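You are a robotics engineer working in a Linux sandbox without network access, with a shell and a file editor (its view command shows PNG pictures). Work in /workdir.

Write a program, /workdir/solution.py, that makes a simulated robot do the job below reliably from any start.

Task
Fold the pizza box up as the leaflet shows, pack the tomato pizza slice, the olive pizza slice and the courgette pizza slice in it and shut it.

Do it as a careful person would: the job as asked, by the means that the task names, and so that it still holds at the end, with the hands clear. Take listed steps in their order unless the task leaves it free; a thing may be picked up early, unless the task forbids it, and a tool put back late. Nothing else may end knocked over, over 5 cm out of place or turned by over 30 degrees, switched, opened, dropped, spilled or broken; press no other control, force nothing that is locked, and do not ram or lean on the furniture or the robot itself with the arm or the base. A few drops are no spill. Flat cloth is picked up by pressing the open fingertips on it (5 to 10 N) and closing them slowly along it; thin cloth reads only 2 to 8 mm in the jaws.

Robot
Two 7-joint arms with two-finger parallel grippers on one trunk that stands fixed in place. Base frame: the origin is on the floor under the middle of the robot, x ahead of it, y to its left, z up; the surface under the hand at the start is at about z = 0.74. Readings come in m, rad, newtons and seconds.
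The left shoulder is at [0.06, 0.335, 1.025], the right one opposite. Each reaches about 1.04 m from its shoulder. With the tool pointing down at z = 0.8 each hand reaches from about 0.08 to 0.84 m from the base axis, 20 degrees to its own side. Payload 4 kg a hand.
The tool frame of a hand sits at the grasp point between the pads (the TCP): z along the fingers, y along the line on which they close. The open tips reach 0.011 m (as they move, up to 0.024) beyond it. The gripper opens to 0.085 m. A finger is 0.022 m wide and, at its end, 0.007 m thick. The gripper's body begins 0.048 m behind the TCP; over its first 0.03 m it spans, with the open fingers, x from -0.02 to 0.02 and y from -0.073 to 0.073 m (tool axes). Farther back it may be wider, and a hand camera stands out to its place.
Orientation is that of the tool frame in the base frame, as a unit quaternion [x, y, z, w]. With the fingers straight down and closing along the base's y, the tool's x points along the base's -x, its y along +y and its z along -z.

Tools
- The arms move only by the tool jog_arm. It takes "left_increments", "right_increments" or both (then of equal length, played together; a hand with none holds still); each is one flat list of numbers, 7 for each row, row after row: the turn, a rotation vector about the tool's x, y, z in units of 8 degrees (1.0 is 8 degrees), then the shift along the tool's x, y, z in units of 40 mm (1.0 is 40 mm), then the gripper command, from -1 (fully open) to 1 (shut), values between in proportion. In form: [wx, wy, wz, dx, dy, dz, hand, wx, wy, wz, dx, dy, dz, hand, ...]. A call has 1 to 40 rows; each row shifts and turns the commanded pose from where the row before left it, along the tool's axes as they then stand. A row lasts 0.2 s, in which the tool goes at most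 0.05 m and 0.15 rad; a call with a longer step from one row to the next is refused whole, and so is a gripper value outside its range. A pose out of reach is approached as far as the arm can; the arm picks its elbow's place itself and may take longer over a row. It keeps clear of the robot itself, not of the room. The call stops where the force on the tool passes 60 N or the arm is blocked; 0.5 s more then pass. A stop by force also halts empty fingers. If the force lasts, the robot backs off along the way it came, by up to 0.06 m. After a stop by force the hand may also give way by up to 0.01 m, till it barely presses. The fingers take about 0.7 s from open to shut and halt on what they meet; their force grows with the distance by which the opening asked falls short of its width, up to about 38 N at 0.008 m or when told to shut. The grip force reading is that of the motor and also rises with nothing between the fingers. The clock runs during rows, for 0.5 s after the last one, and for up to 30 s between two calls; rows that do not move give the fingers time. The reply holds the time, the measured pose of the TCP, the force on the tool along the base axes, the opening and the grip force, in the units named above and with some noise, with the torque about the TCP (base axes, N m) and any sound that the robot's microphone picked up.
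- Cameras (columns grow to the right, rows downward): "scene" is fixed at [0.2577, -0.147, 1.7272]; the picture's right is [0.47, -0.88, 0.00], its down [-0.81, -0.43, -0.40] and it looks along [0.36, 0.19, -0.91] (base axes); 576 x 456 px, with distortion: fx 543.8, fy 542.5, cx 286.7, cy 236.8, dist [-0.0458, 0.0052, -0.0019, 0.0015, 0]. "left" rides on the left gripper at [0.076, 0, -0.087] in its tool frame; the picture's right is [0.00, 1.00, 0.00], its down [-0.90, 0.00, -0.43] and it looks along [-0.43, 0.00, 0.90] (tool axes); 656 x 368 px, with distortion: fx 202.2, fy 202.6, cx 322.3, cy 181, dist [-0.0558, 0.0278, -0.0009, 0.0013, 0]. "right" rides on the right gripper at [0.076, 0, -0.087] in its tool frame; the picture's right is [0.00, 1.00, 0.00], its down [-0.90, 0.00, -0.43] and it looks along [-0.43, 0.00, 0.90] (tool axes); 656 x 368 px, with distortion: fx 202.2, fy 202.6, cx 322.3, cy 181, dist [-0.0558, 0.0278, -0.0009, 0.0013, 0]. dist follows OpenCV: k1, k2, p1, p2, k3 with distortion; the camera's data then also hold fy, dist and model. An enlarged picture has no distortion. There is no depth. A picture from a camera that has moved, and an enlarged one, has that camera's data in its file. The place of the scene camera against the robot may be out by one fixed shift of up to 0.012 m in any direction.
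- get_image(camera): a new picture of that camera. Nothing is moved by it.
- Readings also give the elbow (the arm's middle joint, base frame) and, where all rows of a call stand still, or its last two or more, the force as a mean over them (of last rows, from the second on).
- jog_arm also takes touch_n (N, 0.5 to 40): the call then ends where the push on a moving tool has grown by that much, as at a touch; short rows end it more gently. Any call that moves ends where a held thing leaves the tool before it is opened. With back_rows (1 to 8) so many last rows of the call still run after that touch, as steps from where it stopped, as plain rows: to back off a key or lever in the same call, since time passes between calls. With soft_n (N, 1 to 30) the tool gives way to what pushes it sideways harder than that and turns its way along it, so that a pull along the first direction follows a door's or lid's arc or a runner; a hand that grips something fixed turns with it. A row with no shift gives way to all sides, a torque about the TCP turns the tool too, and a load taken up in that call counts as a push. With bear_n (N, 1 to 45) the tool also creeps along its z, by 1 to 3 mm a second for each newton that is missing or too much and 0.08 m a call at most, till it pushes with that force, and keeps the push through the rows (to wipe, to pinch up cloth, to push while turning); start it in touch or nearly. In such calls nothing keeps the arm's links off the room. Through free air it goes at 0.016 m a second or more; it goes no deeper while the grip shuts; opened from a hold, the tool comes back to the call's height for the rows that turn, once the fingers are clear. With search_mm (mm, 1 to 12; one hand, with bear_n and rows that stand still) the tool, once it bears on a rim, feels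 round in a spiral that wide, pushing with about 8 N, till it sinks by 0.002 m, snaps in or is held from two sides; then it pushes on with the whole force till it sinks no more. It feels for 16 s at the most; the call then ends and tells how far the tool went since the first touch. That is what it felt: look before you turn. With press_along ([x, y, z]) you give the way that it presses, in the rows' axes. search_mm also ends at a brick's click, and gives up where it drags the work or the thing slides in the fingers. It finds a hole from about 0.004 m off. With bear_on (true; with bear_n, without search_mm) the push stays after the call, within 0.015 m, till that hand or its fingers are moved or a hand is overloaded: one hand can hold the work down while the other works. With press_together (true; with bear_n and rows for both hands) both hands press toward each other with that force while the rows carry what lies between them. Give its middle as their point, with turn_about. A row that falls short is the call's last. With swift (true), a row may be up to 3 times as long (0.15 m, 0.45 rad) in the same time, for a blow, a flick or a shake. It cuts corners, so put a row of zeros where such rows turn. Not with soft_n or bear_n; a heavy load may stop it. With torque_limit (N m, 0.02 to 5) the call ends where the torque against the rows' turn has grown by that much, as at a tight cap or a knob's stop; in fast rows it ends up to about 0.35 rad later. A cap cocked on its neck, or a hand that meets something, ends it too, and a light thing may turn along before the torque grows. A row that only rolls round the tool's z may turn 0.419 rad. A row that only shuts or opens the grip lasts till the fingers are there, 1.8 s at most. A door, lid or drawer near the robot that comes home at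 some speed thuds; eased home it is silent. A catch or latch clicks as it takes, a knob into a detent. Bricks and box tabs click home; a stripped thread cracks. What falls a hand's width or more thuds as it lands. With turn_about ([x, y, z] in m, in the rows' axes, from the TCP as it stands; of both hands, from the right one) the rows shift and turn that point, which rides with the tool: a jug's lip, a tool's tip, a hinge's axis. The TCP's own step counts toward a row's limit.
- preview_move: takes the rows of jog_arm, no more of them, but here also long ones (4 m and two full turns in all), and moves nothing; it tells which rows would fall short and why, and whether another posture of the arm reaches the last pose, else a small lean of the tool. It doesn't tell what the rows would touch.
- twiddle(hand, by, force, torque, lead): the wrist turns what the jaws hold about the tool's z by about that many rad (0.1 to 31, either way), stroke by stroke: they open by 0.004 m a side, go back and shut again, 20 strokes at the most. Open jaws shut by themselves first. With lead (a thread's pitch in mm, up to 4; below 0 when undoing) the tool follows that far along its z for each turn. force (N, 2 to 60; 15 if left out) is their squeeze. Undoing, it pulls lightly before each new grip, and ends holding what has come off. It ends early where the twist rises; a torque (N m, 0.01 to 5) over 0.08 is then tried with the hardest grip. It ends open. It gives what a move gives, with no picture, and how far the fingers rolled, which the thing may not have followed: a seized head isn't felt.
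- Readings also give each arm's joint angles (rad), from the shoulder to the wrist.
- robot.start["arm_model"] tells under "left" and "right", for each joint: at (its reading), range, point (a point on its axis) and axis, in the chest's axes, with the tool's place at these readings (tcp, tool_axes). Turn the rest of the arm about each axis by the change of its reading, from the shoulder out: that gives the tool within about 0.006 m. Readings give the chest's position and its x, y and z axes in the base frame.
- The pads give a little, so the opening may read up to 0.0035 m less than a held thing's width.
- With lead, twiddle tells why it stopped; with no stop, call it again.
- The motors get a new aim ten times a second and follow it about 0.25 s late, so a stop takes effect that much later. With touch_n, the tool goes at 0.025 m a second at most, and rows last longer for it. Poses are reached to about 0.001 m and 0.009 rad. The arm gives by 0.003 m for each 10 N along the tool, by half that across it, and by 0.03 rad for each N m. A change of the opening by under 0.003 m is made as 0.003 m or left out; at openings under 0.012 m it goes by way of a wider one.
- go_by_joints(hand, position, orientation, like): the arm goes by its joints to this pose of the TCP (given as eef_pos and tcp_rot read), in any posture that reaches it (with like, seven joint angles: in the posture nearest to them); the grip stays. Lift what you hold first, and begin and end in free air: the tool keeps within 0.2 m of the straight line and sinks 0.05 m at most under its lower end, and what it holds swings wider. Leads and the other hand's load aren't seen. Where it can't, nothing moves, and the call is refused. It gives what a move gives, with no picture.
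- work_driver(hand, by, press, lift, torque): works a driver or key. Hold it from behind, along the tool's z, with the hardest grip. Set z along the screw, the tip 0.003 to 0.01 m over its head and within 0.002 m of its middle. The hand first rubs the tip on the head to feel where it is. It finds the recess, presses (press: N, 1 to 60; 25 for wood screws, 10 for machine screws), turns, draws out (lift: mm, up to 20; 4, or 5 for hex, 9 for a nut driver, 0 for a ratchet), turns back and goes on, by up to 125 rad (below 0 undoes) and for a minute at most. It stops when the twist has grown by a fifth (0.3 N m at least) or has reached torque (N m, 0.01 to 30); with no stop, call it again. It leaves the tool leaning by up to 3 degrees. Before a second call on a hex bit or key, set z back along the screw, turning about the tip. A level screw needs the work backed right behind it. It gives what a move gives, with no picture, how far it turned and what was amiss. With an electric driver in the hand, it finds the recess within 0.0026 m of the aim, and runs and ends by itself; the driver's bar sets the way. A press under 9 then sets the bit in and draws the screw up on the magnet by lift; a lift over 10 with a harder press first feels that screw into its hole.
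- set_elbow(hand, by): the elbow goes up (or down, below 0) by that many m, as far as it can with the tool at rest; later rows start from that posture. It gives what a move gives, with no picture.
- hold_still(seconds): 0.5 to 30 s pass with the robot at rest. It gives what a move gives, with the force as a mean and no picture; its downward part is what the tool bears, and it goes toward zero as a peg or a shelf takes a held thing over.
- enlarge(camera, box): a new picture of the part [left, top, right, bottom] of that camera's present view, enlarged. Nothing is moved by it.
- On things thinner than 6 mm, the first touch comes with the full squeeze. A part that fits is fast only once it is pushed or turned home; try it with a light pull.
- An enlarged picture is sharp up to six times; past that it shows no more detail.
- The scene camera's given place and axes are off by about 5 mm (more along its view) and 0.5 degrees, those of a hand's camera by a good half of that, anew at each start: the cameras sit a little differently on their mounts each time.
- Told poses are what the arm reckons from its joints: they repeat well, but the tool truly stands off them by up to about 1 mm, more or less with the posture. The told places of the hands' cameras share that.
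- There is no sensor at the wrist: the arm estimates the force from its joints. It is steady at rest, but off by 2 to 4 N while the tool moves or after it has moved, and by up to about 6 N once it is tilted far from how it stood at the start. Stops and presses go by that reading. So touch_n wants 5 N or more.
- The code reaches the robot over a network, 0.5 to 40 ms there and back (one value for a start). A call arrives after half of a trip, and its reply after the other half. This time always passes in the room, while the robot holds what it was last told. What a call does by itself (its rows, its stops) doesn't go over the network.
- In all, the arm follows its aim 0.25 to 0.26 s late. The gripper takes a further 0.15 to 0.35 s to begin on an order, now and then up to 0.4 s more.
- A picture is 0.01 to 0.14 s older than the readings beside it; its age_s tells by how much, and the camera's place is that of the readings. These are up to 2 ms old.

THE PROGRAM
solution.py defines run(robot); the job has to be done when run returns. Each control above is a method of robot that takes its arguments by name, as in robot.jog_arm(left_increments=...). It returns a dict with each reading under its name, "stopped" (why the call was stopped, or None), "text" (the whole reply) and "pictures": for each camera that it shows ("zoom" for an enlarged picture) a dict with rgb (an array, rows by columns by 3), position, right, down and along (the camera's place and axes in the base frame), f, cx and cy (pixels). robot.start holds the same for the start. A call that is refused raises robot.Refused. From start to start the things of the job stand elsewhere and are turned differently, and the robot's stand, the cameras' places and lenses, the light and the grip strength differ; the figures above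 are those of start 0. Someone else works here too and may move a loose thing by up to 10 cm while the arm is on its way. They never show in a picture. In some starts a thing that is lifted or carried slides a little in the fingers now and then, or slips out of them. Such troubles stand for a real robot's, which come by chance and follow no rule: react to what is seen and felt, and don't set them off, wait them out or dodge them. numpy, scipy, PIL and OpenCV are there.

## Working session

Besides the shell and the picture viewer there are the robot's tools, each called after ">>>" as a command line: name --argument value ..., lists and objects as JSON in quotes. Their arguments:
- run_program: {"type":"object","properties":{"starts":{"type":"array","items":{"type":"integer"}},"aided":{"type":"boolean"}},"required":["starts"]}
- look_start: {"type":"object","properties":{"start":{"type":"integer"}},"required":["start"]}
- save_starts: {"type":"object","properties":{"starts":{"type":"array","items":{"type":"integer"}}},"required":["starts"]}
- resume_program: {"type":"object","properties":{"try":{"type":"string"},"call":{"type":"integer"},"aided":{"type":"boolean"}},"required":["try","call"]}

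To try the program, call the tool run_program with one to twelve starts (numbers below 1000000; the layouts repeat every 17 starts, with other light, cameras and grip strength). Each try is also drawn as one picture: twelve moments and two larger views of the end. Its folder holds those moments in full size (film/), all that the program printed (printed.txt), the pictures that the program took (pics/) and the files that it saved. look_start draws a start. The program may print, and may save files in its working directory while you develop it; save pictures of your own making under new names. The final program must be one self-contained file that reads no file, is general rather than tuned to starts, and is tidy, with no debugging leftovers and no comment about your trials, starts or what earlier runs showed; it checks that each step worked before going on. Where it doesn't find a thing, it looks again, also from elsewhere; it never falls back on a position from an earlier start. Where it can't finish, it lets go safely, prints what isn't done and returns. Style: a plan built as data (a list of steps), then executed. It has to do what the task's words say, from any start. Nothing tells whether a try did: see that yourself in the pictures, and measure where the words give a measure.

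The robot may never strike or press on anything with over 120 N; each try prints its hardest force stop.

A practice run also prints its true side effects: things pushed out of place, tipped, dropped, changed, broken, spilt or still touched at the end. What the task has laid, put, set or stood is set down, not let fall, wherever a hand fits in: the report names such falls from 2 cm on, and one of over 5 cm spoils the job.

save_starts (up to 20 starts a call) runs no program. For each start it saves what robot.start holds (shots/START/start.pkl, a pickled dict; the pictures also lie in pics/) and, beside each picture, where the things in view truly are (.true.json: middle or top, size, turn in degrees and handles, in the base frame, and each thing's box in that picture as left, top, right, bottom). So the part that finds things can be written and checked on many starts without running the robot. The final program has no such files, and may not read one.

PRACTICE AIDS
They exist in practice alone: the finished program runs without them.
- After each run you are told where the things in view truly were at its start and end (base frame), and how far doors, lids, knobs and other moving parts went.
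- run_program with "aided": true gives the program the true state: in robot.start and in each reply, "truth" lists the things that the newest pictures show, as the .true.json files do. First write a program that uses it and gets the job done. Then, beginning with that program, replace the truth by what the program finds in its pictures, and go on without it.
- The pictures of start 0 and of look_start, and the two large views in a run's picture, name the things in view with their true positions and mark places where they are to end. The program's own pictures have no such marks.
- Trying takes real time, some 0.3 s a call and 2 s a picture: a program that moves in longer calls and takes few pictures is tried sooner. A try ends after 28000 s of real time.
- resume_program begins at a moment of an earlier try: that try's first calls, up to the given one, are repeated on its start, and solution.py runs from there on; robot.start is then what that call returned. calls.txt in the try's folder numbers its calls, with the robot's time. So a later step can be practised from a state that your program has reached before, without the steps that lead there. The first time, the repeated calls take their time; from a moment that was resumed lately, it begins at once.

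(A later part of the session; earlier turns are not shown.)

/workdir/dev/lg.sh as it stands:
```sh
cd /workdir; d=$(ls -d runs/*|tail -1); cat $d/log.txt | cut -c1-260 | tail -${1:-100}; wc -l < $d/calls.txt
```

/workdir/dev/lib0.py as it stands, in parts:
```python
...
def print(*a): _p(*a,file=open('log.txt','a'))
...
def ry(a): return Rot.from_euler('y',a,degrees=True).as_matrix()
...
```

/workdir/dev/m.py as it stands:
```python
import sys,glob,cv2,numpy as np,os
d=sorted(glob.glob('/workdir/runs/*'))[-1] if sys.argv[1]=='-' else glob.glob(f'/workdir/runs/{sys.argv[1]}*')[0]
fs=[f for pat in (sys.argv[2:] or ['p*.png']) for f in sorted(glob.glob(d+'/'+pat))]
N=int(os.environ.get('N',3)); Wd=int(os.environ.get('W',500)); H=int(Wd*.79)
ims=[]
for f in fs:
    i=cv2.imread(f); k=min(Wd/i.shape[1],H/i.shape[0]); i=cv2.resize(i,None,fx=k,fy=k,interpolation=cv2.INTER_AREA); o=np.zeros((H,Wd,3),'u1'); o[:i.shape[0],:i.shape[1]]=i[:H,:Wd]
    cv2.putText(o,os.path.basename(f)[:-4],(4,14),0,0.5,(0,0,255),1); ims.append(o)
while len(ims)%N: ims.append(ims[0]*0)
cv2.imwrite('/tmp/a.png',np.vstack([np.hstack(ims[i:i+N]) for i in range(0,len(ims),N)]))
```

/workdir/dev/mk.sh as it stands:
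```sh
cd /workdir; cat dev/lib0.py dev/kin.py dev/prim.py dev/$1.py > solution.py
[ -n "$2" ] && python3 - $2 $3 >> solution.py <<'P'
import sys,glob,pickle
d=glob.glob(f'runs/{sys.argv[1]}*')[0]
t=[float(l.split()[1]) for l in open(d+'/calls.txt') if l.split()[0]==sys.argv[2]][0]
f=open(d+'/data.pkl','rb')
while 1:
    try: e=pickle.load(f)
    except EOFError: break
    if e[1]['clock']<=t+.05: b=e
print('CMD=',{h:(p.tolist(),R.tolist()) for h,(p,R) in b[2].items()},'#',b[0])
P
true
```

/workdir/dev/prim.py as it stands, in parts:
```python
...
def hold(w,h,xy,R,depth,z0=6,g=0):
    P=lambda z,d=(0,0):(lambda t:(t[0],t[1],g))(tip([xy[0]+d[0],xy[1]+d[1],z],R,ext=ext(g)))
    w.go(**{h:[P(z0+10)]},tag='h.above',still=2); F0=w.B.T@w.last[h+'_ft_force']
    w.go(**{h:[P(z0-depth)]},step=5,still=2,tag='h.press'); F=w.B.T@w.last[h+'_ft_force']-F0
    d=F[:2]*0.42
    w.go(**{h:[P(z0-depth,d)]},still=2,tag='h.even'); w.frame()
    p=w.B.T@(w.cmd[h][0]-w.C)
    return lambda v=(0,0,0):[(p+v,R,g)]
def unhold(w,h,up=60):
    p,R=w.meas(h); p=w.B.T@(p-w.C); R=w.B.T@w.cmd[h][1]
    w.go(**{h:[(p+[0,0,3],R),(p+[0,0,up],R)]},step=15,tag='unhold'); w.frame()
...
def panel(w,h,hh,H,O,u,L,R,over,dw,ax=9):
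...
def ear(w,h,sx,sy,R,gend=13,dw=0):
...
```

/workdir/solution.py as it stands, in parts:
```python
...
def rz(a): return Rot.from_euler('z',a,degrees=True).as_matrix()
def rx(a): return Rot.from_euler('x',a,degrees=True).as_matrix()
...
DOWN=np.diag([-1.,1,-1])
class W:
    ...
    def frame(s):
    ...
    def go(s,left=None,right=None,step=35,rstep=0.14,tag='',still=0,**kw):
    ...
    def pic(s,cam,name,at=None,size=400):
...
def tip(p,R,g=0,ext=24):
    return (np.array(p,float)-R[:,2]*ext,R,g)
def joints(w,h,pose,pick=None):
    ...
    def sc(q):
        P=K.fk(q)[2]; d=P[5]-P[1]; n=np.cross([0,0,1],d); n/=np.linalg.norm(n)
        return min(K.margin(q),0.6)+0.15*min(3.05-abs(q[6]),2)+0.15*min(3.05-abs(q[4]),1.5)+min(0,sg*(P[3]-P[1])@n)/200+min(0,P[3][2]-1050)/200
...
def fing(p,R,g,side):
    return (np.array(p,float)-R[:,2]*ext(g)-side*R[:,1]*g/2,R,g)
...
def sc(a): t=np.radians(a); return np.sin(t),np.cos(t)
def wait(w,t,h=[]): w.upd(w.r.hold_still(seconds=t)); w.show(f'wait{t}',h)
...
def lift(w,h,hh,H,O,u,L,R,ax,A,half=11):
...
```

View /workdir/start0/pics/000_scene.png

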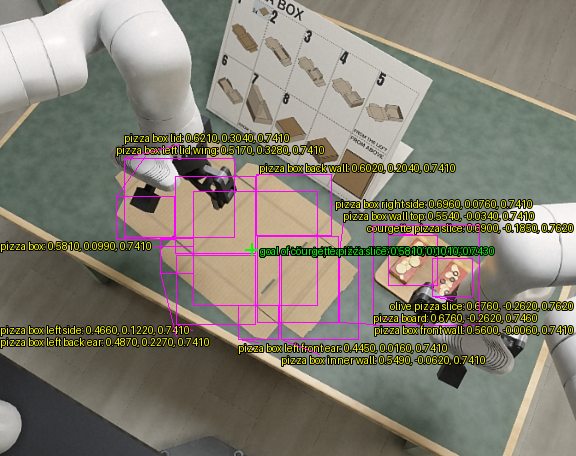

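```bash
cd /workdir; sh dev/lg.sh 40; ls runs; ls runs/013*; N=2 W=560 python3 dev/m.py -; cat runs/013*/calls.txt | tail -25; ls pics | head -30
```

```text
260 joints r: e0.9,-0.5,-0.2 F-0.4,0.3,0.9 o60.3/0.0  | lbe=86.4 lfe=86.6 ls=77.5 rbe=87.3 rs=76.6 box=592,227,0.0,0
261 e.start r: e-17.0,-5.9,84.9 F-0.6,1.9,1.1 o60.3/0.1  | 
RESET right
266 e.sweep r: e-0.9,-0.6,0.5 F0.1,1.2,-0.3 o60.3/0.0  | rfe=134.2 rs=78.7
268 e.pinch r: e0.1,-0.9,-0.0 F-2.3,1.9,1.4 o13.3/0.5  | rfe=164.8 rs=88.9
269 e.open r: e-0.3,-0.5,0.4 F0.7,2.6,-0.6 o60.0/0.0  | rfe=134.8 rs=78.0
272 e.back r: e-0.0,-1.1,0.0 F0.2,2.5,-0.4 o59.7/0.1  | rfe=87.2 rs=76.4
273 e.up r: e0.1,-1.4,-0.3 F-1.0,0.6,0.0 o59.7/0.0  | 
276 joints r: e0.1,-0.4,0.7 F2.0,1.8,1.2 o59.7/0.0  | 
277 p.above r: e0.6,-0.5,-0.2 F-0.8,1.3,-1.8  | 
278 p.down r: e0.8,0.7,1.8 F-0.9,2.9,3.8  | 
280 p.in l: e4.3,3.9,19.5 F-2.1,8.5,33.8 r: e0.3,-4.8,1.9 r0.8 F-4.5,-6.6,5.2  | 
282 p.lift l: e4.4,3.8,19.5 F-2.3,8.6,33.8 r: e0.3,-4.8,-1.1 r0.8 F-2.1,-4.8,2.3  | fw=6.5 iw=4.6 wt=5.2
285 p.lift l: e4.4,3.0,19.5 r0.8 F-1.1,7.0,33.5 r: e-0.4,0.4,0.1 F-1.7,0.4,-1.3  | fw=0.8 iw=0 wt=0
288 p.rel l: e4.4,-1.0,19.5 r1.1 F1.0,0.8,32.9 r: e0.5,0.2,0.2 F0.2,2.0,0.1  | 
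293 f.70 r: e0.1,0.4,0.2 F-0.7,0.3,-0.9  | 
295 f.rel r: e0.3,0.4,0.2 F0.2,0.5,-0.6  | 
296 f.rel r: e-0.0,-0.0,0.3 F0.9,2.0,0.0  | 
93
002_start1
003_start11
004_start11
005_start11
006_start11
007_start11
008_start11
009_start11
010_start11
011_start11
012_start11
013_start11
calls.txt
data.pkl
film
film.png
log.txt
p01_b.pkl
p01_b.png
p02_b.pkl
p02_b.png
pics
printed.txt
solution.py
69 246.7 s jog_arm
70 251.2 s jog_arm
71 252.9 s jog_arm
72 254.4 s jog_arm
73 256.7 s jog_arm
74 259.8 s go_by_joints
75 261.2 s jog_arm
76 266.1 s jog_arm
77 267.8 s jog_arm
78 269.3 s jog_arm
79 271.6 s jog_arm
80 272.7 s jog_arm
81 276.1 s go_by_joints
82 277.4 s jog_arm
83 278.3 s jog_arm
84 279.8 s jog_arm
85 282.5 s jog_arm
86 285.2 s jog_arm
87 288.5 s jog_arm
88 288.5 s get_image
89 288.5 s enlarge
90 293.3 s jog_arm
91 295.2 s jog_arm
92 295.2 s enlarge
93 296.5 s jog_arm
```

View /tmp/a.png

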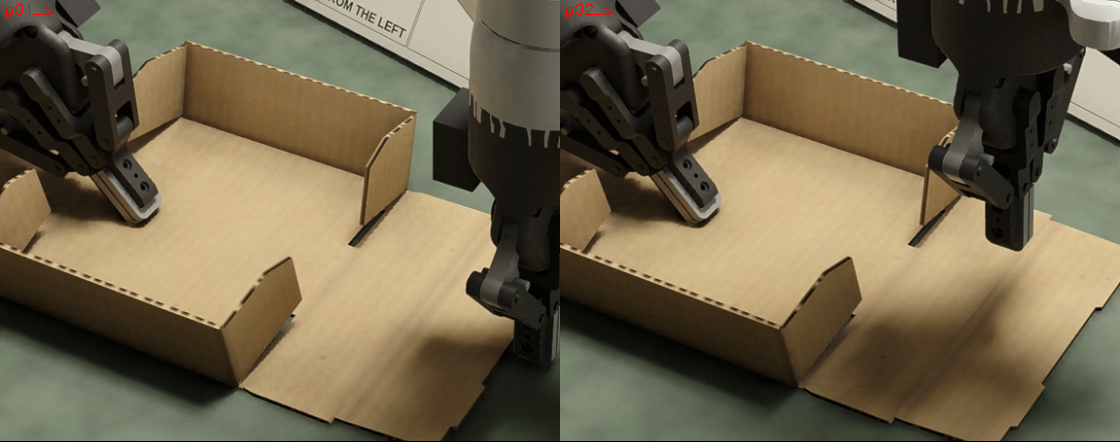

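View /workdir/dev/ortho_raw.png

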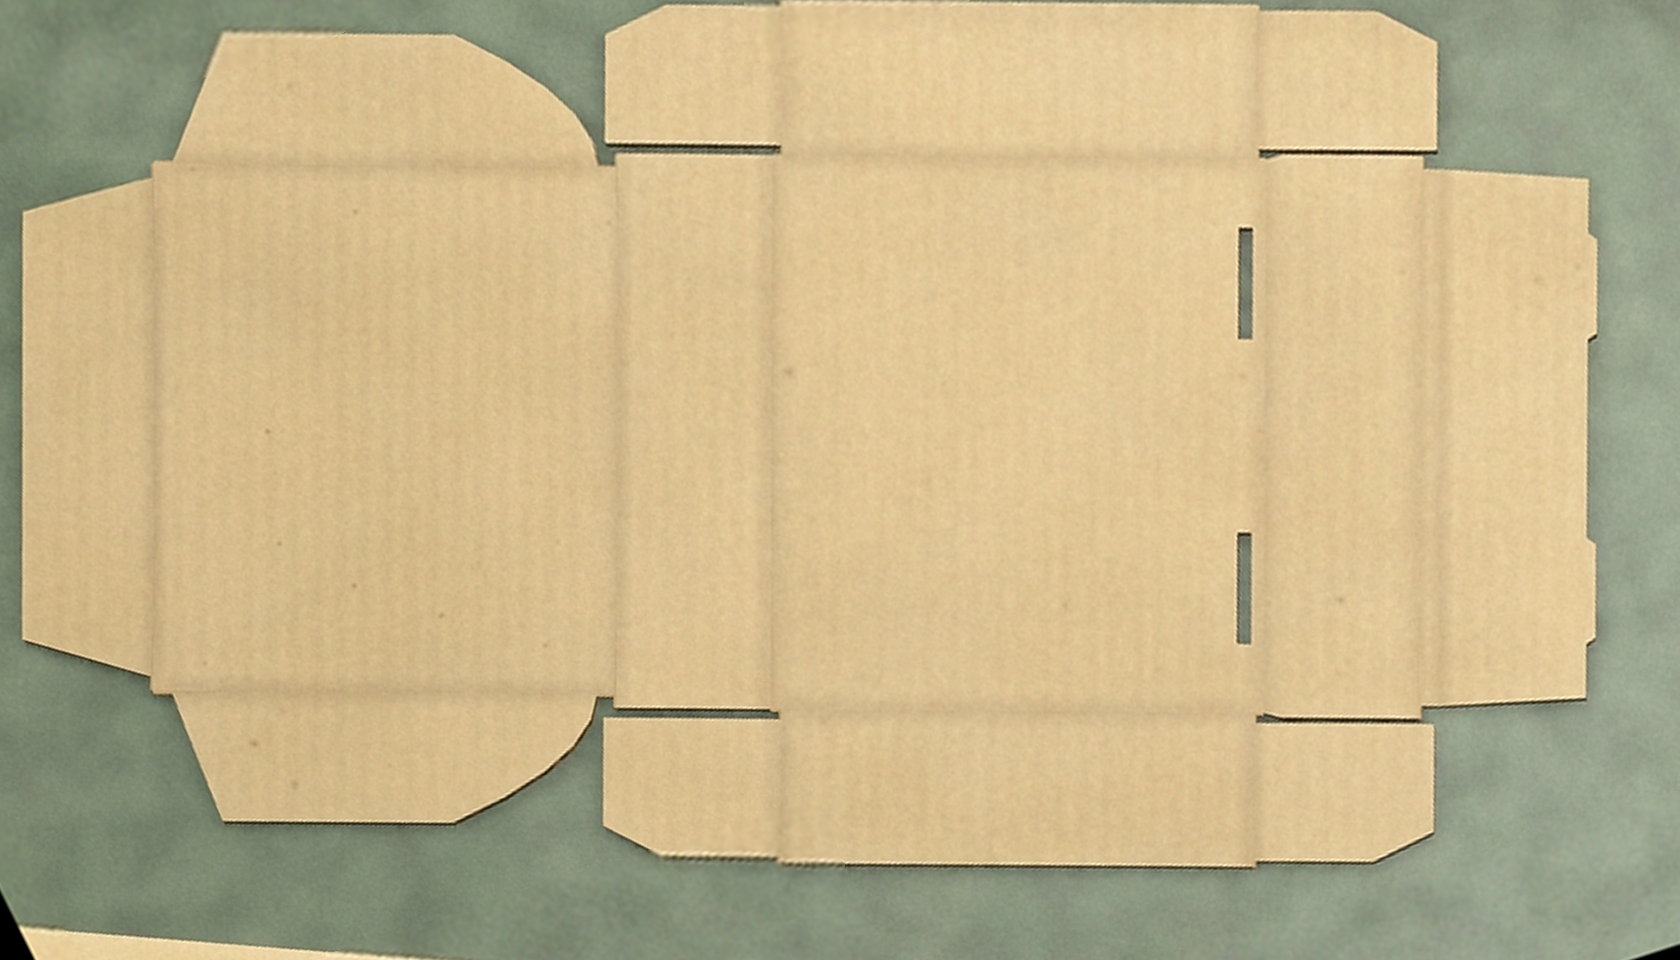

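```bash
cd /workdir; cat > /tmp/l.py <<'E'
import json,glob,numpy as np,pickle
for s in range(17):
    f=sorted(glob.glob(f'shots/{s}/**/*.true.json',recursive=True))
    T={}
    for x in f:
        d=json.load(open(x))
        d=d if isinstance(d,list) else d.get('things',d)
        for t in d: T[t['name']]=t
    if s==0: print(f); [print(T[k]) for k in T if 'leaf' in k or 'board' in k or 'tomato' in k or k in('pizza box','pizza box lid','pizza box inside')]
    b=T['pizza box']; c=np.array(b['centre'][:2])*1000; a=np.radians(b['yaw']); B=np.array([[np.cos(a),-np.sin(a)],[np.sin(a),np.cos(a)]])
    L=lambda p:np.linalg.norm(c+B@p-[60,335]); R=lambda p:np.linalg.norm(c+B@p-[60,-335])
    lf=T.get('box leaflet'); bd=T.get('pizza board')
    o=f"{s:2d} c={c.round()} yaw={b['yaw']:5.1f} | L: fs{L([143,0]):.0f} fw{L([130,225]):.0f} ffe{L([100,-110]):.0f} front{L([0,-190]):.0f} | R: base{R([0,0]):.0f} fs{R([143,0]):.0f} lid{R([0,200]):.0f} ffe{R([100,-110]):.0f}"
    for n,t in(('lf',lf),('bd',bd)):
        if t: o+=f" | {n} {(B.T@(np.array(t['centre'][:2])*1000-c)).round()} {t['yaw']-b['yaw']:.0f}"
    print(o)
E
python3 /tmp/l.py; ls shots/0 shots/0/*
```

```text
['shots/0/pics/000_left.true.json', 'shots/0/pics/000_right.true.json', 'shots/0/pics/000_scene.true.json']
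{'name': 'pizza box', 'centre': [0.581, 0.099, 0.741], 'size': [0.183, 0.163, 0.003], 'yaw': -11.0, 'tilt': 0, 'foot_top_z': [0.74, 0.743], 'box': [193, 191, 317, 305]}
{'name': 'tomato pizza slice', 'centre': [0.662, -0.339, 0.762], 'size': [0.1, 0.042, 0.02], 'yaw': -7.0, 'tilt': 0, 'foot_top_z': [0.752, 0.772]}
{'name': 'pizza box inside', 'top': [0.581, 0.101, 0.743], 'size': [0.156, 0.126], 'yaw': -11.0}
{'name': 'pizza board', 'centre': [0.676, -0.262, 0.746], 'size': [0.15, 0.24, 0.012], 'yaw': -10.0, 'tilt': 0, 'foot_top_z': [0.74, 0.752], 'box': [373, 225, 479, 325]}
{'name': 'pizza box lid', 'centre': [0.621, 0.304, 0.741], 'moves': 'turns', 'axis': [0.98, -0.19, 0.0], 'pivot': [0.606, 0.229, 0.741], 'now': 0.0, 'shut_open': [90.0, 0.0], 'box': [124, 158, 234, 237]}
 0 c=[581.  99.] yaw=-11.0 | L: fs712 fw693 ffe700 front643 | R: base678 fs776 lid843 ffe672 | bd [ 162. -336.] 1
 1 c=[643. 270.] yaw=  4.0 | L: fs728 fw717 ffe711 front648 | R: base840 fs951 lid985 ffe854
 2 c=[499.  14.] yaw= -8.0 | L: fs673 fw610 ffe686 front655 | R: base561 fs667 lid719 ffe570 | bd [ 164. -306.] 135
 3 c=[494. 223.] yaw= 25.0 | L: fs566 fw480 ffe596 front588 | R: base707 fs837 lid818 ffe759
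 4 c=[591. 157.] yaw= -9.0 | L: fs701 fw695 ffe683 front620 | R: base724 fs820 lid890 ffe714 | bd [  41. -371.] -44
 5 c=[617. 170.] yaw=-30.0 | L: fs721 fw783 ffe665 front567 | R: base752 fs807 lid944 ffe690 | bd [ 161. -299.] -142
 6 c=[602. 168.] yaw= 11.0 | L: fs697 fw632 ffe709 front678 | R: base739 fs864 lid862 ffe780
 7 c=[505. 241.] yaw= -1.0 | L: fs596 fw593 ffe581 front525 | R: base728 fs821 lid896 ffe714 | bd [  71. -393.] -123
 8 c=[538. 250.] yaw= -5.0 | L: fs628 fw640 ffe603 front537 | R: base755 fs844 lid928 ffe735 | bd [  88. -417.] 52
 9 c=[557. 192.] yaw=-17.0 | L: fs660 fw688 ffe625 front548 | R: base724 fs798 lid908 ffe684 | bd [  11. -386.] -14
10 c=[489.  90.] yaw= -1.0 | L: fs623 fw563 ffe636 front609 | R: base604 fs711 lid760 ffe613 | lf [309.  15.] -90 | bd [  94. -414.] -84
11 c=[589. 226.] yaw=  0.0 | L: fs681 fw669 ffe666 front608 | R: base771 fs875 lid927 ffe774 | bd [ -34. -393.] -157
12 c=[636. 193.] yaw= 19.0 | L: fs718 fw636 ffe738 front714 | R: base781 fs914 lid880 ffe841
13 c=[511. 175.] yaw= 13.0 | L: fs604 fw534 ffe623 front602 | R: base681 fs802 lid813 ffe714 | bd [   2. -392.] 123
14 c=[599. 178.] yaw=  3.0 | L: fs698 fw661 ffe696 front649 | R: base744 fs858 lid887 ffe763 | bd [ -32. -279.] -99
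15 c=[567. 169.] yaw= 19.0 | L: fs653 fw564 ffe680 front666 | R: base715 fs846 lid822 ffe770 | bd [-124. -351.] -21
16 c=[633. 184.] yaw=  6.0 | L: fs728 fw684 ffe728 front683 | R: base773 fs893 lid906 ffe803 | bd [  -6. -330.] -4
shots/0/start.pkl

shots/0:
pics
start.pkl

shots/0/pics:
000_left.json
000_left.png
000_left.true.json
000_right.json
000_right.png
000_right.true.json
000_scene.json
000_scene.png
000_scene.true.json
```

```bash
cd /workdir
cat > dev/e6.py <<'E'
def run(robot):
    w=W(robot); w.frame()
    p=w.B.T@(w.cmd['left'][0]-w.C); RH=w.B.T@w.cmd['left'][1]
    H=lambda v=(0,0,0):[(p+v,RH,0)]
    R=rz(90)@DOWN
    T=lift(w,'right','left',H,[0,-132.6,0],[0,-1,0],55.4,R,9,list(range(2,20,2))+list(range(20,51,3)))
    w.pic('scene','b',[0,-80,50],300)
    T=lambda a,z:tip([0,-81.5-a-11,z],R)
    def P(a,ch): s,c=sc(a); return T(ch*c,max(3,ch*s-16))
    for A in ([(8,104),(14,102),(20,101)],[(30,100),(40,99),(50,98)],[(60,97),(70,96)]):
        w.go(right=[P(*a) for a in A],step=6,tag=f'f{A[-1]}',still=2)
    w.pic('scene','b',[0,-80,50],300)
    w.go(right=[T(15,80),T(0,80)],step=6,tag='f.90',still=2)
    w.pic('scene','b',[0,-80,50],300)
    w.go(right=[T(-10,80)],step=6,tag='f.100',still=2)
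    wait(w,7,['right'])
    w.go(right=[T(60,70),T(100,70)],step=8,tag='f.rel',still=2)
    w.pic('scene','b',[0,-80,50],300)
E
sh dev/mk.sh e6 013 81; tail -1 solution.py | cut -c1-100
```

```text
CMD= {'left': ([587.9718827420069, 282.9633245102688, 744.5511303278278], [[-0.9999834052902749, -0.
```

>>> resume_program --try "013_start11" --call 81 --aided true

```text
start 11: the program ran to its end; ended at 311 s after 18 calls; force stops 0; side effects: pizza box is still touched; picture: runs/014_start11/film.png
truly, at the start (base frame, m): pizza box middle [0.589, 0.226, 0.741], turned 0.0 degrees; tomato pizza slice middle [0.524, -0.095, 0.762], turned -154.0 degrees; pizza box inside top [0.589, 0.227, 0.743], turned 0.0 degrees; olive pizza slice middle [0.555, -0.167, 0.762], turned -160.0 degrees; courgette pizza slice middle [0.585, -0.239, 0.762], turned -160.0 degrees; pizza board middle [0.555, -0.167, 0.746], turned -157.0 degrees; pizza box back wall middle [0.589, 0.333, 0.741], turned to -0.0 degrees (shut 90.0, open 0.0); pizza box left back ear middle [0.472, 0.332, 0.741], turned to 0.0 degrees (shut 90.0, open 0.0); pizza box left side middle [0.472, 0.225, 0.741], turned to 0.0 degrees (shut 90.0, open 0.0); pizza box lid middle [0.588, 0.435, 0.741], turned to 0.0 degrees (shut 90.0, open 0.0); pizza box left lid wing middle [0.482, 0.438, 0.741], turned to 0.0 degrees (shut 90.0, open 0.0); pizza box right back ear middle [0.706, 0.333, 0.741], turned to 0.0 degrees (shut 90.0, open 0.0); pizza box right side middle [0.706, 0.226, 0.741], turned to 0.0 degrees (shut 90.0, open 0.0); pizza box right lid wing middle [0.695, 0.439, 0.741], turned to 0.0 degrees (shut 90.0, open 0.0); pizza box front wall middle [0.59, 0.118,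 0.741], turned to -0.0 degrees (shut 90.0, open 0.0); pizza box left front ear middle [0.473, 0.118, 0.741], turned to -0.0 degrees (shut 90.0, open 0.0)
truly, at the end (base frame, m): pizza box middle [0.592, 0.227, 0.741], turned 0.0 degrees; tomato pizza slice middle [0.524, -0.095, 0.762], turned -154.0 degrees; pizza box inside top [0.592, 0.229, 0.743], turned 0.0 degrees; olive pizza slice middle [0.555, -0.167, 0.762], turned -160.0 degrees; courgette pizza slice middle [0.585, -0.239, 0.762], turned -160.0 degrees; pizza box back wall middle [0.592, 0.334, 0.741], turned to 0.0 degrees (shut 90.0, open 0.0); pizza box inner wall middle [0.593, 0.098, 0.808], turned to 17.8 degrees (shut 90.0, open 0.0); pizza box right back ear middle [0.661, 0.307, 0.773], turned to 87.3 degrees (shut 90.0, open 0.0); pizza box left back ear middle [0.522, 0.307, 0.773], turned to 86.4 degrees (shut 90.0, open 0.0); pizza box wall top middle [0.593, 0.109, 0.782], turned to 6.1 degrees (shut 90.0, open 0.0); pizza box right side middle [0.69, 0.228, 0.766], turned to 76.4 degrees (shut 90.0, open 0.0); pizza box left side middle [0.495, 0.226, 0.767], turned to 77.5 degrees (shut 90.0, open 0.0); pizza box front wall middle [0.593, 0.128, 0.76], turned to 47.1 degrees (shut 90.0, open 0.0); pizza box left front ear middle [0.524, 0.147, 0.773], turned to 86.6 degrees (shut 90.0, open 0.0); pizza box right front ear middle [0.662, 0.148, 0.773], turned to 87.2 degrees (shut 90.0, open 0.0); pizza box lid middle [0.591, 0.436, 0.741], turned to -0.0 degrees (shut 90.0, open 0.0)
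truly, parts that move: pizza box back wall turns from 90 (shut) to 0 (open) degrees: -0 at the start, -0 to -0 on the way, 0 at the end; pizza box left back ear turns from 90 (shut) to 0 (open) degrees: 0 at the start, 0 to 86.4 on the way, 86.4 at the end; pizza box left side turns from 90 (shut) to 0 (open) degrees: 0 at the start, 0 to 77.5 on the way, 77.5 at the end; pizza box lid turns from 90 (shut) to 0 (open) degrees: 0 at the start, 0 to 0 on the way, -0 at the end; pizza box left lid wing turns from 90 (shut) to 0 (open) degrees: 0 at the start, 0 to 0 on the way, 0 at the end; pizza box right back ear turns from 90 (shut) to 0 (open) degrees: 0 at the start, 0 to 87.3 on the way, 87.3 at the end; pizza box right side turns from 90 (shut) to 0 (open) degrees: 0 at the start, 0 to 88.9 on the way, 76.4 at the end; pizza box right lid wing turns from 90 (shut) to 0 (open) degrees: 0 at the start, 0 to 0 on the way, 0 at the end
```

```bash
cd /workdir; sh dev/lg.sh 40; N=2 W=560 python3 dev/m.py -
```

```text
277 p.above r: e0.6,-0.2,0.0 F-1.5,1.5,-0.9  | lbe=86.4 lfe=86.6 ls=77.5 rbe=87.3 rfe=87.2 rs=76.4 box=592,227,0.0,0
278 p.down r: e0.3,0.5,1.8 F-1.6,2.8,2.1  | 
280 p.in l: e4.3,7.7,19.5 F-3.0,13.5,35.8 r: e0.7,-8.7,2.2 r1.1 F-5.8,-13.4,6.3  | 
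283 p.lift l: e4.5,7.2,19.5 F-2.7,13.2,36.0 r: e1.3,-9.8,-2.9 r1.4 F-2.0,-14.1,2.8  | fw=2.3 iw=5.0 wt=5.3
286 p.lift l: e4.6,4.7,19.5 F-0.4,8.7,33.3 r: e1.6,-7.1,4.4 r0.9 F-6.2,-10.4,10.2  | fw=0 iw=35.6 wt=16.0
289 p.rel l: e4.6,-0.8,19.5 r1.2 F0.5,1.0,34.5 r: e0.4,-0.1,-0.4 F1.4,2.8,0.8  | fw=0.7 iw=14.1 wt=3.3
291 f(20, 101) r: e0.9,-3.0,0.7 F-0.1,-3.2,1.0  | fw=2.5 iw=23.5 wt=8.9
294 f(50, 98) r: e0.7,-2.5,0.6 F0.7,-2.1,1.0  | fw=22.4 iw=35.9 wt=17.2
296 f(70, 96) r: e1.2,-2.5,2.4 F-0.9,-2.9,0.7  | fw=44.6 iw=36.6 wt=17.4
298 f.90 r: e1.3,-1.2,3.1 F0.1,-0.8,2.5  | fw=72.9 iw=32.1 wt=15.1
299 f.100 r: e0.7,-0.6,2.0 F1.3,0.2,3.1  | fw=82.7 iw=29.0 lfe=87.6 rfe=87.5 wt=13.4
307 wait7 r: e-0.4,-0.5,0.8 F1.0,0.3,2.7  | fw=84.6 iw=27.0 lfe=88.1 rfe=88.0 wt=12.1
311 f.rel r: e-0.1,-0.5,0.1 F-0.5,1.7,0.0  | fw=47.1 iw=17.8 lfe=86.6 rfe=87.2 wt=6.1
99
```

View /tmp/a.png

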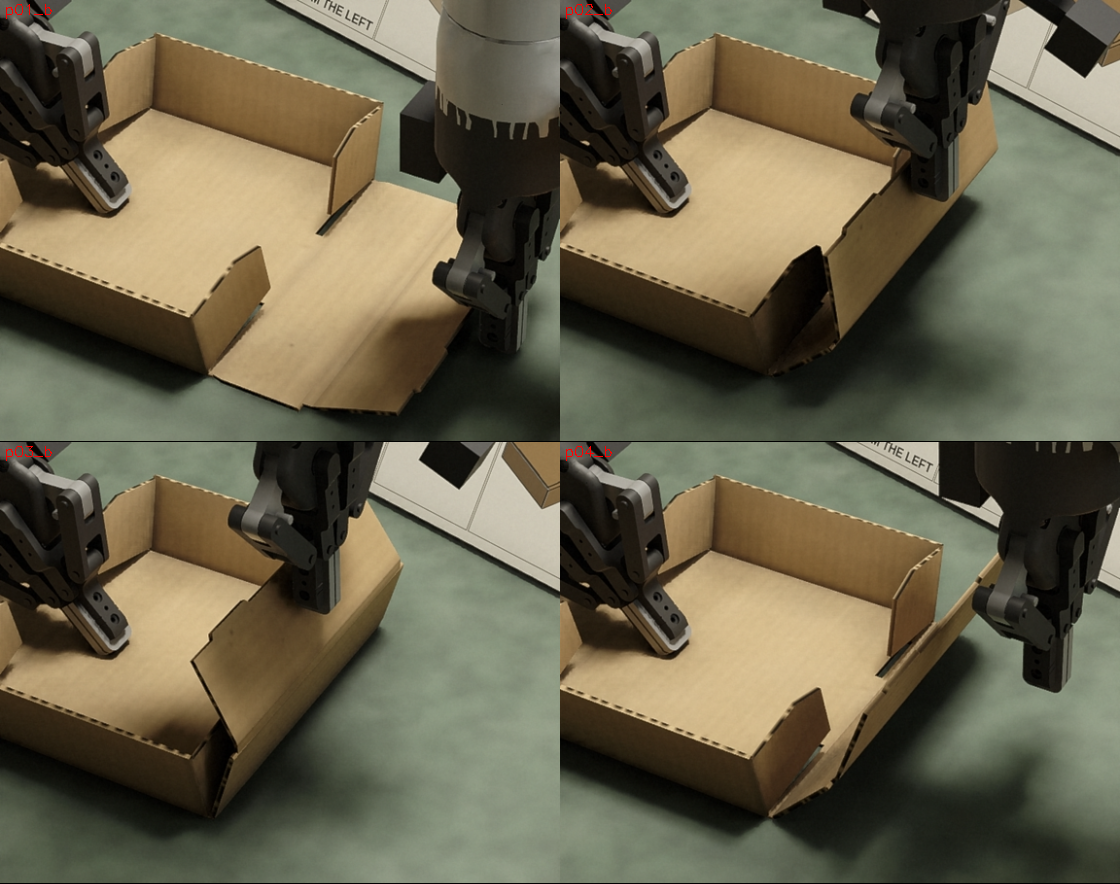

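```bash
cd /workdir
cat > dev/e7.py <<'E'
def run(robot):
    w=W(robot); w.frame()
    R=rx(15)@DOWN; g=45
    A=lambda y,z,R=R,g=g: fing([0,y,z],R,g,1)
    joints(w,'right',A(-175,85))
    w.go(right=[A(-175,76)],still=3,tag='open')
    for P in ([(-120,78),(-85,80)],[(-70,77),(-57,68)],[(-48,58),(-43,52)],[(-40,42)],[(-39.5,30)]):
        w.go(right=[A(*p) for p in P],step=8,tag=f'r{P[-1]}',still=2)
        if P[-1][1] in(52,30): w.pic('scene','b',[0,-70,40],260)
    def Bp(g,t,z): R=rx(t)@DOWN; return fing([0,-83,z],R,g,-1)
    for G in ([(40,12,19),(35,9,20),(30,6,21)],[(26,4,22),(22,2,22)],[(18,0,22)],[(15,0,22)],[(12,0,22)]):
        w.go(right=[Bp(*a) for a in G],tag=f'g{G[-1]}',still=4)
        print(w.last['text'][:0], [l for l in w.last['text'].split('\n') if 'ound' in l or 'lick' in l])
    w.pic('scene','b',[0,-70,40],260)
    wait(w,3,['right'])
    w.go(right=[Bp(40,0,22)],tag='open',still=4)
    w.pic('scene','b',[0,-70,40],260)
    print(w.last['text'][:1500])
E
sh dev/mk.sh e7 014 99; tail -1 solution.py | cut -c1-100
```

```text
CMD= {'left': ([587.9718827420069, 282.9633245102688, 744.5511303278278], [[-0.9999834052902749, -0.
```

>>> resume_program --try "014_start11" --call 99 --aided true

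```text
start 11: the program ran to its end; ended at 341 s after 19 calls; force stops 0; side effects: pizza box is still touched; pizza box front is still touched; pizza box inner is still touched; picture: runs/015_start11/film.png
truly, at the start (base frame, m): pizza box middle [0.589, 0.226, 0.741], turned 0.0 degrees; tomato pizza slice middle [0.524, -0.095, 0.762], turned -154.0 degrees; pizza box inside top [0.589, 0.227, 0.743], turned 0.0 degrees; olive pizza slice middle [0.555, -0.167, 0.762], turned -160.0 degrees; courgette pizza slice middle [0.585, -0.239, 0.762], turned -160.0 degrees; pizza board middle [0.555, -0.167, 0.746], turned -157.0 degrees; pizza box back wall middle [0.589, 0.333, 0.741], turned to -0.0 degrees (shut 90.0, open 0.0); pizza box left back ear middle [0.472, 0.332, 0.741], turned to 0.0 degrees (shut 90.0, open 0.0); pizza box left side middle [0.472, 0.225, 0.741], turned to 0.0 degrees (shut 90.0, open 0.0); pizza box lid middle [0.588, 0.435, 0.741], turned to 0.0 degrees (shut 90.0, open 0.0); pizza box left lid wing middle [0.482, 0.438, 0.741], turned to 0.0 degrees (shut 90.0, open 0.0); pizza box right back ear middle [0.706, 0.333, 0.741], turned to 0.0 degrees (shut 90.0, open 0.0); pizza box right side middle [0.706, 0.226, 0.741], turned to 0.0 degrees (shut 90.0, open 0.0); pizza box right lid wing middle [0.695, 0.439, 0.741], turned to 0.0 degrees (shut 90.0, open 0.0); pizza box front wall middle [0.59, 0.118, 0.741], turned to -0.0 degrees (shut 90.0, open 0.0); pizza box left front ear middle [0.473, 0.118, 0.741], turned to -0.0 degrees (shut 90.0, open 0.0)
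truly, at the end (base frame, m): pizza box middle [0.593, 0.229, 0.741], turned 1.0 degrees; tomato pizza slice middle [0.524, -0.095, 0.762], turned -154.0 degrees; pizza box inside top [0.593, 0.231, 0.743], turned 1.0 degrees; olive pizza slice middle [0.555, -0.167, 0.762], turned -160.0 degrees; courgette pizza slice middle [0.585, -0.239, 0.762], turned -160.0 degrees; pizza box wall top middle [0.594, 0.155, 0.795], turned to 33.0 degrees (shut 90.0, open 0.0); pizza box inner wall middle [0.593, 0.182, 0.801], turned to 42.6 degrees (shut 90.0, open 0.0); pizza box front wall middle [0.594, 0.15, 0.767], turned to 95.6 degrees (shut 90.0, open 0.0); pizza box back wall middle [0.592, 0.336, 0.742], turned to 0.0 degrees (shut 90.0, open 0.0); pizza box right back ear middle [0.662, 0.309, 0.773], turned to 87.3 degrees (shut 90.0, open 0.0); pizza box right front ear middle [0.667, 0.168, 0.772], turned to 123.1 degrees (shut 90.0, open 0.0); pizza box left back ear middle [0.522, 0.308, 0.773], turned to 86.3 degrees (shut 90.0, open 0.0); pizza box left front ear middle [0.52, 0.166, 0.772], turned to 121.6 degrees (shut 90.0, open 0.0); pizza box right side middle [0.69, 0.23, 0.766], turned to 76.8 degrees (shut 90.0, open 0.0); pizza box left side middle [0.495, 0.228, 0.766], turned to 76.3 degrees (shut 90.0, open 0.0); pizza box lid middle [0.591, 0.438, 0.742], turned to -0.0 degrees (shut 90.0, open 0.0)
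truly, parts that move: pizza box back wall turns from 90 (shut) to 0 (open) degrees: -0 at the start, -0 to -0 on the way, 0 at the end; pizza box left back ear turns from 90 (shut) to 0 (open) degrees: 0 at the start, 0 to 86.4 on the way, 86.3 at the end; pizza box left side turns from 90 (shut) to 0 (open) degrees: 0 at the start, 0 to 77.5 on the way, 76.3 at the end; pizza box lid turns from 90 (shut) to 0 (open) degrees: 0 at the start, 0 to 0 on the way, -0 at the end; pizza box left lid wing turns from 90 (shut) to 0 (open) degrees: 0 at the start, 0 to 0 on the way, 0 at the end; pizza box right back ear turns from 90 (shut) to 0 (open) degrees: 0 at the start, 0 to 87.3 on the way, 87.3 at the end; pizza box right side turns from 90 (shut) to 0 (open) degrees: 0 at the start, 0 to 77.2 on the way, 76.8 at the end; pizza box right lid wing turns from 90 (shut) to 0 (open) degrees: 0 at the start, 0 to 0 on the way, 0 at the end
```

```bash
cd /workdir; sh dev/lg.sh 40; N=2 W=560 python3 dev/m.py -
```

```text
318 open r: e-0.3,0.6,0.4 F0.2,1.9,0.3 o44.7/0.0  | 
321 r(-85, 80) r: e0.1,0.0,0.4 F-0.9,0.7,1.2 o44.4/0.1  | fw=84.4 iw=19.7 lfe=88.1 rfe=88.0 wt=7.8
323 r(-57, 68) r: e0.7,0.9,3.2 F1.6,-1.8,3.9 o46.1/0.9  | fw=94.5 iw=33.4 lfe=112.0 ls=77.1 rfe=110.3 rs=76.2 wt=17.3
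325 r(-43, 52) r: e0.7,3.2,6.0 F-0.2,1.9,7.3 o49.6/2.2  | fw=94.6 iw=40.1 lfe=112.4 ls=76.5 rfe=112.8 rs=76.3 wt=34.0
327 r(-40, 42) r: e0.6,2.0,7.3 F-2.3,-0.5,11.0 o50.8/5.3  | fw=94.4 iw=38.4 lfe=111.9 ls=76.6 rfe=111.5 rs=76.5 wt=33.9
328 r(-39.5, 30) r: e1.2,1.7,6.2 F-0.5,1.4,9.1 o58.3/4.1  | fw=93.7 iw=36.6 lfe=106.6 ls=76.7 rfe=106.6 rs=76.7 wt=33.1
330 g(30, 6, 21) r: e0.9,5.4,6.9 r1.1 F-1.6,1.9,2.5 o53.9/2.5  STOP stopped in row 3 (right hand): the held thing left the tool; the commanded pose is now the measured one | fw=93.4 iw=36.0 lfe=104.7 ls=76.8 rfe=104.7 rs=76.8 wt=32.1
 []
332 g(22, 2, 22) r: e0.9,6.1,8.6 r1.3 F0.4,3.5,6.7 o48.7/2.2  | fw=90.6 iw=39.8 lfe=100.8 ls=76.9 rfe=100.8 rs=76.9 wt=33.0
 []
333 g(18, 0, 22) r: e1.2,6.1,8.7 r1.5 F-1.6,3.9,6.1 o48.1/1.9  | fw=89.1 iw=42.8 lfe=99.1 ls=77.1 rfe=99.1 rs=77.1 wt=33.4
 []
335 g(15, 0, 22) r: e1.0,5.7,8.8 r1.5 F-1.8,3.8,6.6 o46.7/2.1  | fw=86.7 iw=44.4 lfe=96.0 rfe=96.1 wt=34.4
 []
336 g(12, 0, 22) r: e1.0,6.3,8.3 r1.5 F-0.5,2.6,6.1 o46.7/1.9  | fw=85.4 iw=46.0 lfe=94.4 ls=77.2 rfe=94.4 rs=77.2 wt=34.5
 []
340 wait3 r: e1.0,6.1,8.1 r1.4 F-0.5,2.5,5.9 o46.7/2.1  | fw=85.1 iw=46.4 lfe=94.2 rfe=94.2 wt=34.6
341 open r: e2.3,2.6,7.5 r1.0 F-0.2,-1.8,7.4 o49.9/3.1  | fw=95.6 iw=42.6 lbe=86.3 lfe=121.6 ls=76.3 rfe=123.1 rs=76.8 wt=33.0 box=593,229,1.0,0
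clock: 341.1
left_eef_pos: [0.593, 0.2839, 0.7645]
left_tcp_rot: [-0.003, 0.937, -0.35, 0.008]
left_ft_force: [2.3, 2.4, 3.0]
left_mean force: [2.07, 2.65, 3.04]
left_ft_torque: [-0.37, 0.2, 0.04]
left_opening: 0.0
left_finger_force: 16.1
left_joint angles: [-0.862, 1.578, -1.456, 1.438, -2.231, -1.1, -0.382]
left_elbow: [0.3249, 0.6572, 1.0281]
right_eef_pos: [0.5952, 0.1666, 0.7922]
right_tcp_rot: [-0.004, 1.0, 0.008, 0.003]
right_ft_force: [-0.2, -1.8, 7.4]
right_mean force: [-0.48, -1.99, 7.46]
right_ft_torque: [-0.44, -0.02, 0.07]
right_opening: 0.0499
right_finger_force: 3.1
right_joint angles: [0.663, 1.468, -1.424, 0.225, -1.74, -1.623, -0.88]
right_elbow: [0.3957, -0.0811, 1.074]
right joints allow a turn about the tool's z of: [2.094, -3.84]
chest position: [-0.0002, -0.0001, 1.0248]
chest axes: [[1.0, 0.0, 0.0002], [0.0, 1.0, 0.0001], [-0.0002, -0.0001, 1.0]]
118
```

View /tmp/a.png

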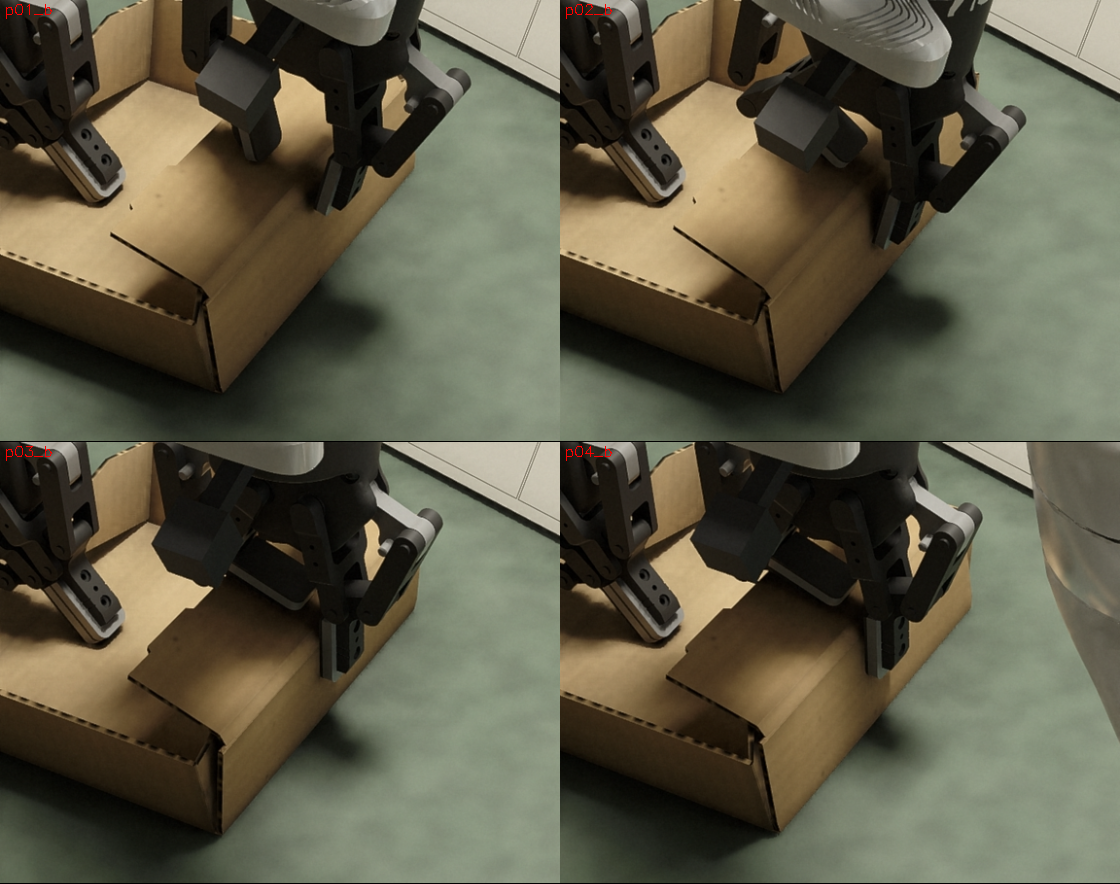

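```bash
cd /workdir
cut -c1-230 runs/011*/log.txt | grep -E "over|wait|back" | head -50; grep -E "over|wait|back|pinch" runs/012*/log.txt | cut -c1-200 | head -30
```

```text
over108 l: e1.7,1.0,0.6 F4.7,-0.1,0.1  | rs=103.8
back l: e0.2,0.6,0.4 F0.1,0.1,0.3  | rs=52.2
over108 l: e1.4,0.1,0.5 F5.0,-0.4,-1.3  | rs=104.4
back l: e0.6,0.1,0.3 F0.4,-0.5,0.4  | rs=61.0
over108 l: e1.5,0.5,0.5 F4.9,-0.4,0.2  | rs=104.2
back l: e0.2,0.5,-0.1 F1.0,-0.1,0.1  | rs=61.0
over130 l: e0.7,0.4,1.2 F3.2,0.1,1.1  | rs=126.7
back l: e-0.1,0.4,0.2 F0.9,0.7,0.4  | rs=66.8
over150 l: e3.4,0.2,5.9 F5.5,-0.1,6.4  | rbe=-7.7 rfe=-7.8 rs=138.7
back l: e-0.3,0.1,0.1 F-0.2,0.2,-0.1  | rbe=-0.8 rfe=-0.8 rs=73.8
over165 l: e5.0,-0.1,12.2 r0.9 F6.5,-0.1,15.5  | rbe=-21.5 rfe=-21.5 rs=144.9
back l: e-0.3,0.7,0.2 F0.2,0.8,-0.6  | rbe=-8.8 rfe=-8.8 rs=79.4
over175 l: e5.4,-0.1,15.6 r0.8 F2.1,-0.1,19.9  | rbe=-36.1 rfe=-36.2 rs=149.6
back l: e-0.1,0.9,0.4 F-0.3,0.2,-0.1  | rbe=-21.9 rfe=-21.9 rs=84.1
over175 l: e2.5,0.0,11.6 F1.3,-0.5,14.7  | rbe=-62.3 rfe=-62.3 rs=157.0
back l: e-0.8,0.4,0.4 F0.2,-0.0,0.2  | rbe=-42.6 rfe=-42.7 rs=95.4
wait  | 
over137 l: e-1.1,0.4,1.1 F-4.3,0.0,3.1  | lbe=-1.1 lfe=-1.1 ls=134.9
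wait3  | lbe=-1.7 lfe=-1.7 ls=135.2
back l: e0.3,0.3,1.3 F1.4,-0.9,0.7  | lbe=-1.3 lfe=-1.3 ls=76.9
over137 l: e-0.4,-0.1,1.1 F-4.3,0.6,3.2  | lbe=-2.0 lfe=-2.0 ls=135.4
wait7  | lbe=-2.2 lfe=-2.2 ls=135.5
back l: e0.6,-0.2,0.5 F0.8,-1.0,0.4  | lbe=-1.3 lfe=-1.3 ls=80.4
over137 l: e-0.8,0.0,1.3 F-1.4,-0.6,2.3  | ls=134.8
wait20  | ls=134.7 box=592,227,0.0,0
back l: e-0.2,-0.0,0.9 F1.3,-0.4,0.8  | ls=80.4
over137 l: e-0.5,-0.1,1.2 F-2.6,0.1,3.6  | ls=134.9
wait30  | 
back l: e0.1,-0.1,0.7 F0.9,-0.8,-0.4  | ls=80.4
over137 l: e1.0,0.3,2.0 F3.7,-0.0,1.6  | rs=133.4
wait20  | lfe=-1.2 rs=134.1
back l: e-1.2,-0.6,-0.4 F-0.7,-1.1,-0.1  | rs=79.7
e.pinch l: e0.4,0.7,-0.2 F1.3,-0.0,1.6 o11.6/0.8  | rbe=166.2 rs=89.1
e.back l: e-0.0,-0.8,-0.1 F0.8,-0.5,-0.3 o60.3/0.0  | rbe=87.4 rs=76.6
e.pinch l: e-0.6,0.0,0.2 F-0.6,-0.7,0.6 o11.6/1.2  | lbe=166.1 ls=89.8
e.back l: e-0.1,-0.3,0.6 F-0.3,0.8,-0.9 o60.0/0.0  | lbe=86.4 ls=77.2
e.pinch r: e0.2,-0.1,-0.2 F-1.2,3.7,1.0 o13.6/1.1  | lfe=163.9 ls=89.0
e.back r: e0.0,-0.5,-0.0 F1.1,0.5,-0.7 o60.3/0.0  | lfe=86.6 ls=77.5
e.pinch r: e-59.7,-8.6,99.0 F0.0,2.7,-1.5 o12.8/0.1  | 
e.back r: e-60.2,-8.4,98.4 F1.3,2.2,0.5 o60.3/0.1  | 
```

```bash
cd /workdir; cat > dev/e8.py <<'E'
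def run(robot):
    w=W(robot); w.frame()
    RH=rz(-10)@rx(45)@DOWN
    w.go(left=[tip([-165,10,200],DOWN)],right=[tip([-60,-350,200],DOWN)],tag='L above')
    joints(w,'right',tip([0,-15,100],RH))
    H=hold(w,'right',(0,-15),RH,28)
    panel(w,'left','right',H,[-91.5,-15,0],[-1,0,0],51.5,DOWN,163,[7])
    w.go(left=[tip([-120,60,150],DOWN),tip([150,60,150],DOWN)],tag='cross'); w.frame()
    panel(w,'left','right',H,[91.5,-15,0],[1,0,0],51.5,DOWN,168,[7])
    RL=rz(-90)@DOWN
    joints(w,'left',tip([140,120,120],RL))
    ear(w,'left',1,1,RL)
    ear(w,'left',-1,1,RL)
    unhold(w,'right',100)
    w.go(right=[tip([0,-250,150],RH)])
    RH2=rx(-40)@DOWN
    joints(w,'left',tip([0,40,100],RH2))
    H=hold(w,'left',(0,40),RH2,20)
    RR=rz(90)@DOWN
    joints(w,'right',tip([-140,-120,120],RR))
    ear(w,'right',-1,-1,RR)
    RR=rx(30)@rz(90)@DOWN
    joints(w,'right',tip([120,-130,120],RR))
    w.C+=w.B@[0,5,0]
    ear(w,'right',1,-1,RR); w.frame(); w.pic('scene','b',[0,0,50],400)
    R=rz(90)@DOWN
    joints(w,'right',tip([0,-210,100],R))
    T=lift(w,'right','left',H,[0,-132.6,0],[0,-1,0],55.4,R,9,list(range(2,20,2))+list(range(20,51,3)))
    T=lambda a,z:tip([0,-81.5-a-11,z],R)
    def P(a,ch): s,c=sc(a); return T(ch*c,max(3,ch*s-16))
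    w.go(right=[P(*a) for a in [(8,104),(14,102),(20,101),(30,100),(40,99),(50,98),(60,97),(70,96)]],step=6,tag='f70',still=2)
    w.go(right=[T(15,80),T(-5,80)],step=6,tag='f.90',still=2)
    w.go(right=[T(60,70),T(100,70)],step=8,tag='f.rel',still=2)
    R=ry(-20)@rz(90)@DOWN
    C=lambda y,z,R=R:tip([10,y,z+2],R)
    joints(w,'right',C(-170,85))
    w.go(right=[C(-120,80),C(-95,85)],step=8,tag='r0',still=2)
    for ph in (-45,-20,0):
        s,c=sc(ph); w.go(right=[C(-77+38*c-11,55.5-38*s)],step=6,tag=f'r{ph}',still=2)
    w.pic('scene','b',[0,-70,40],260)
    for ph in (15,30,45,60,70,80,88,95):
        s,c=sc(ph); w.go(right=[C(-74.8+36*c+1.5*s+11,52.6-36*s+1.5*c)],step=4,tag=f'r{ph}',still=2)
        print([l for l in w.last['text'].split('\n') if 'ound' in l or 'lick' in l])
        if ph in(45,70,95): w.pic('scene','b',[0,-70,40],260)
    w.go(right=[C(-40,25),C(-40,90)],step=6,tag='rel',still=2)
    w.pic('scene','b',[0,-70,40],260)
E
sh dev/mk.sh e8
```

```text
(no output)
```

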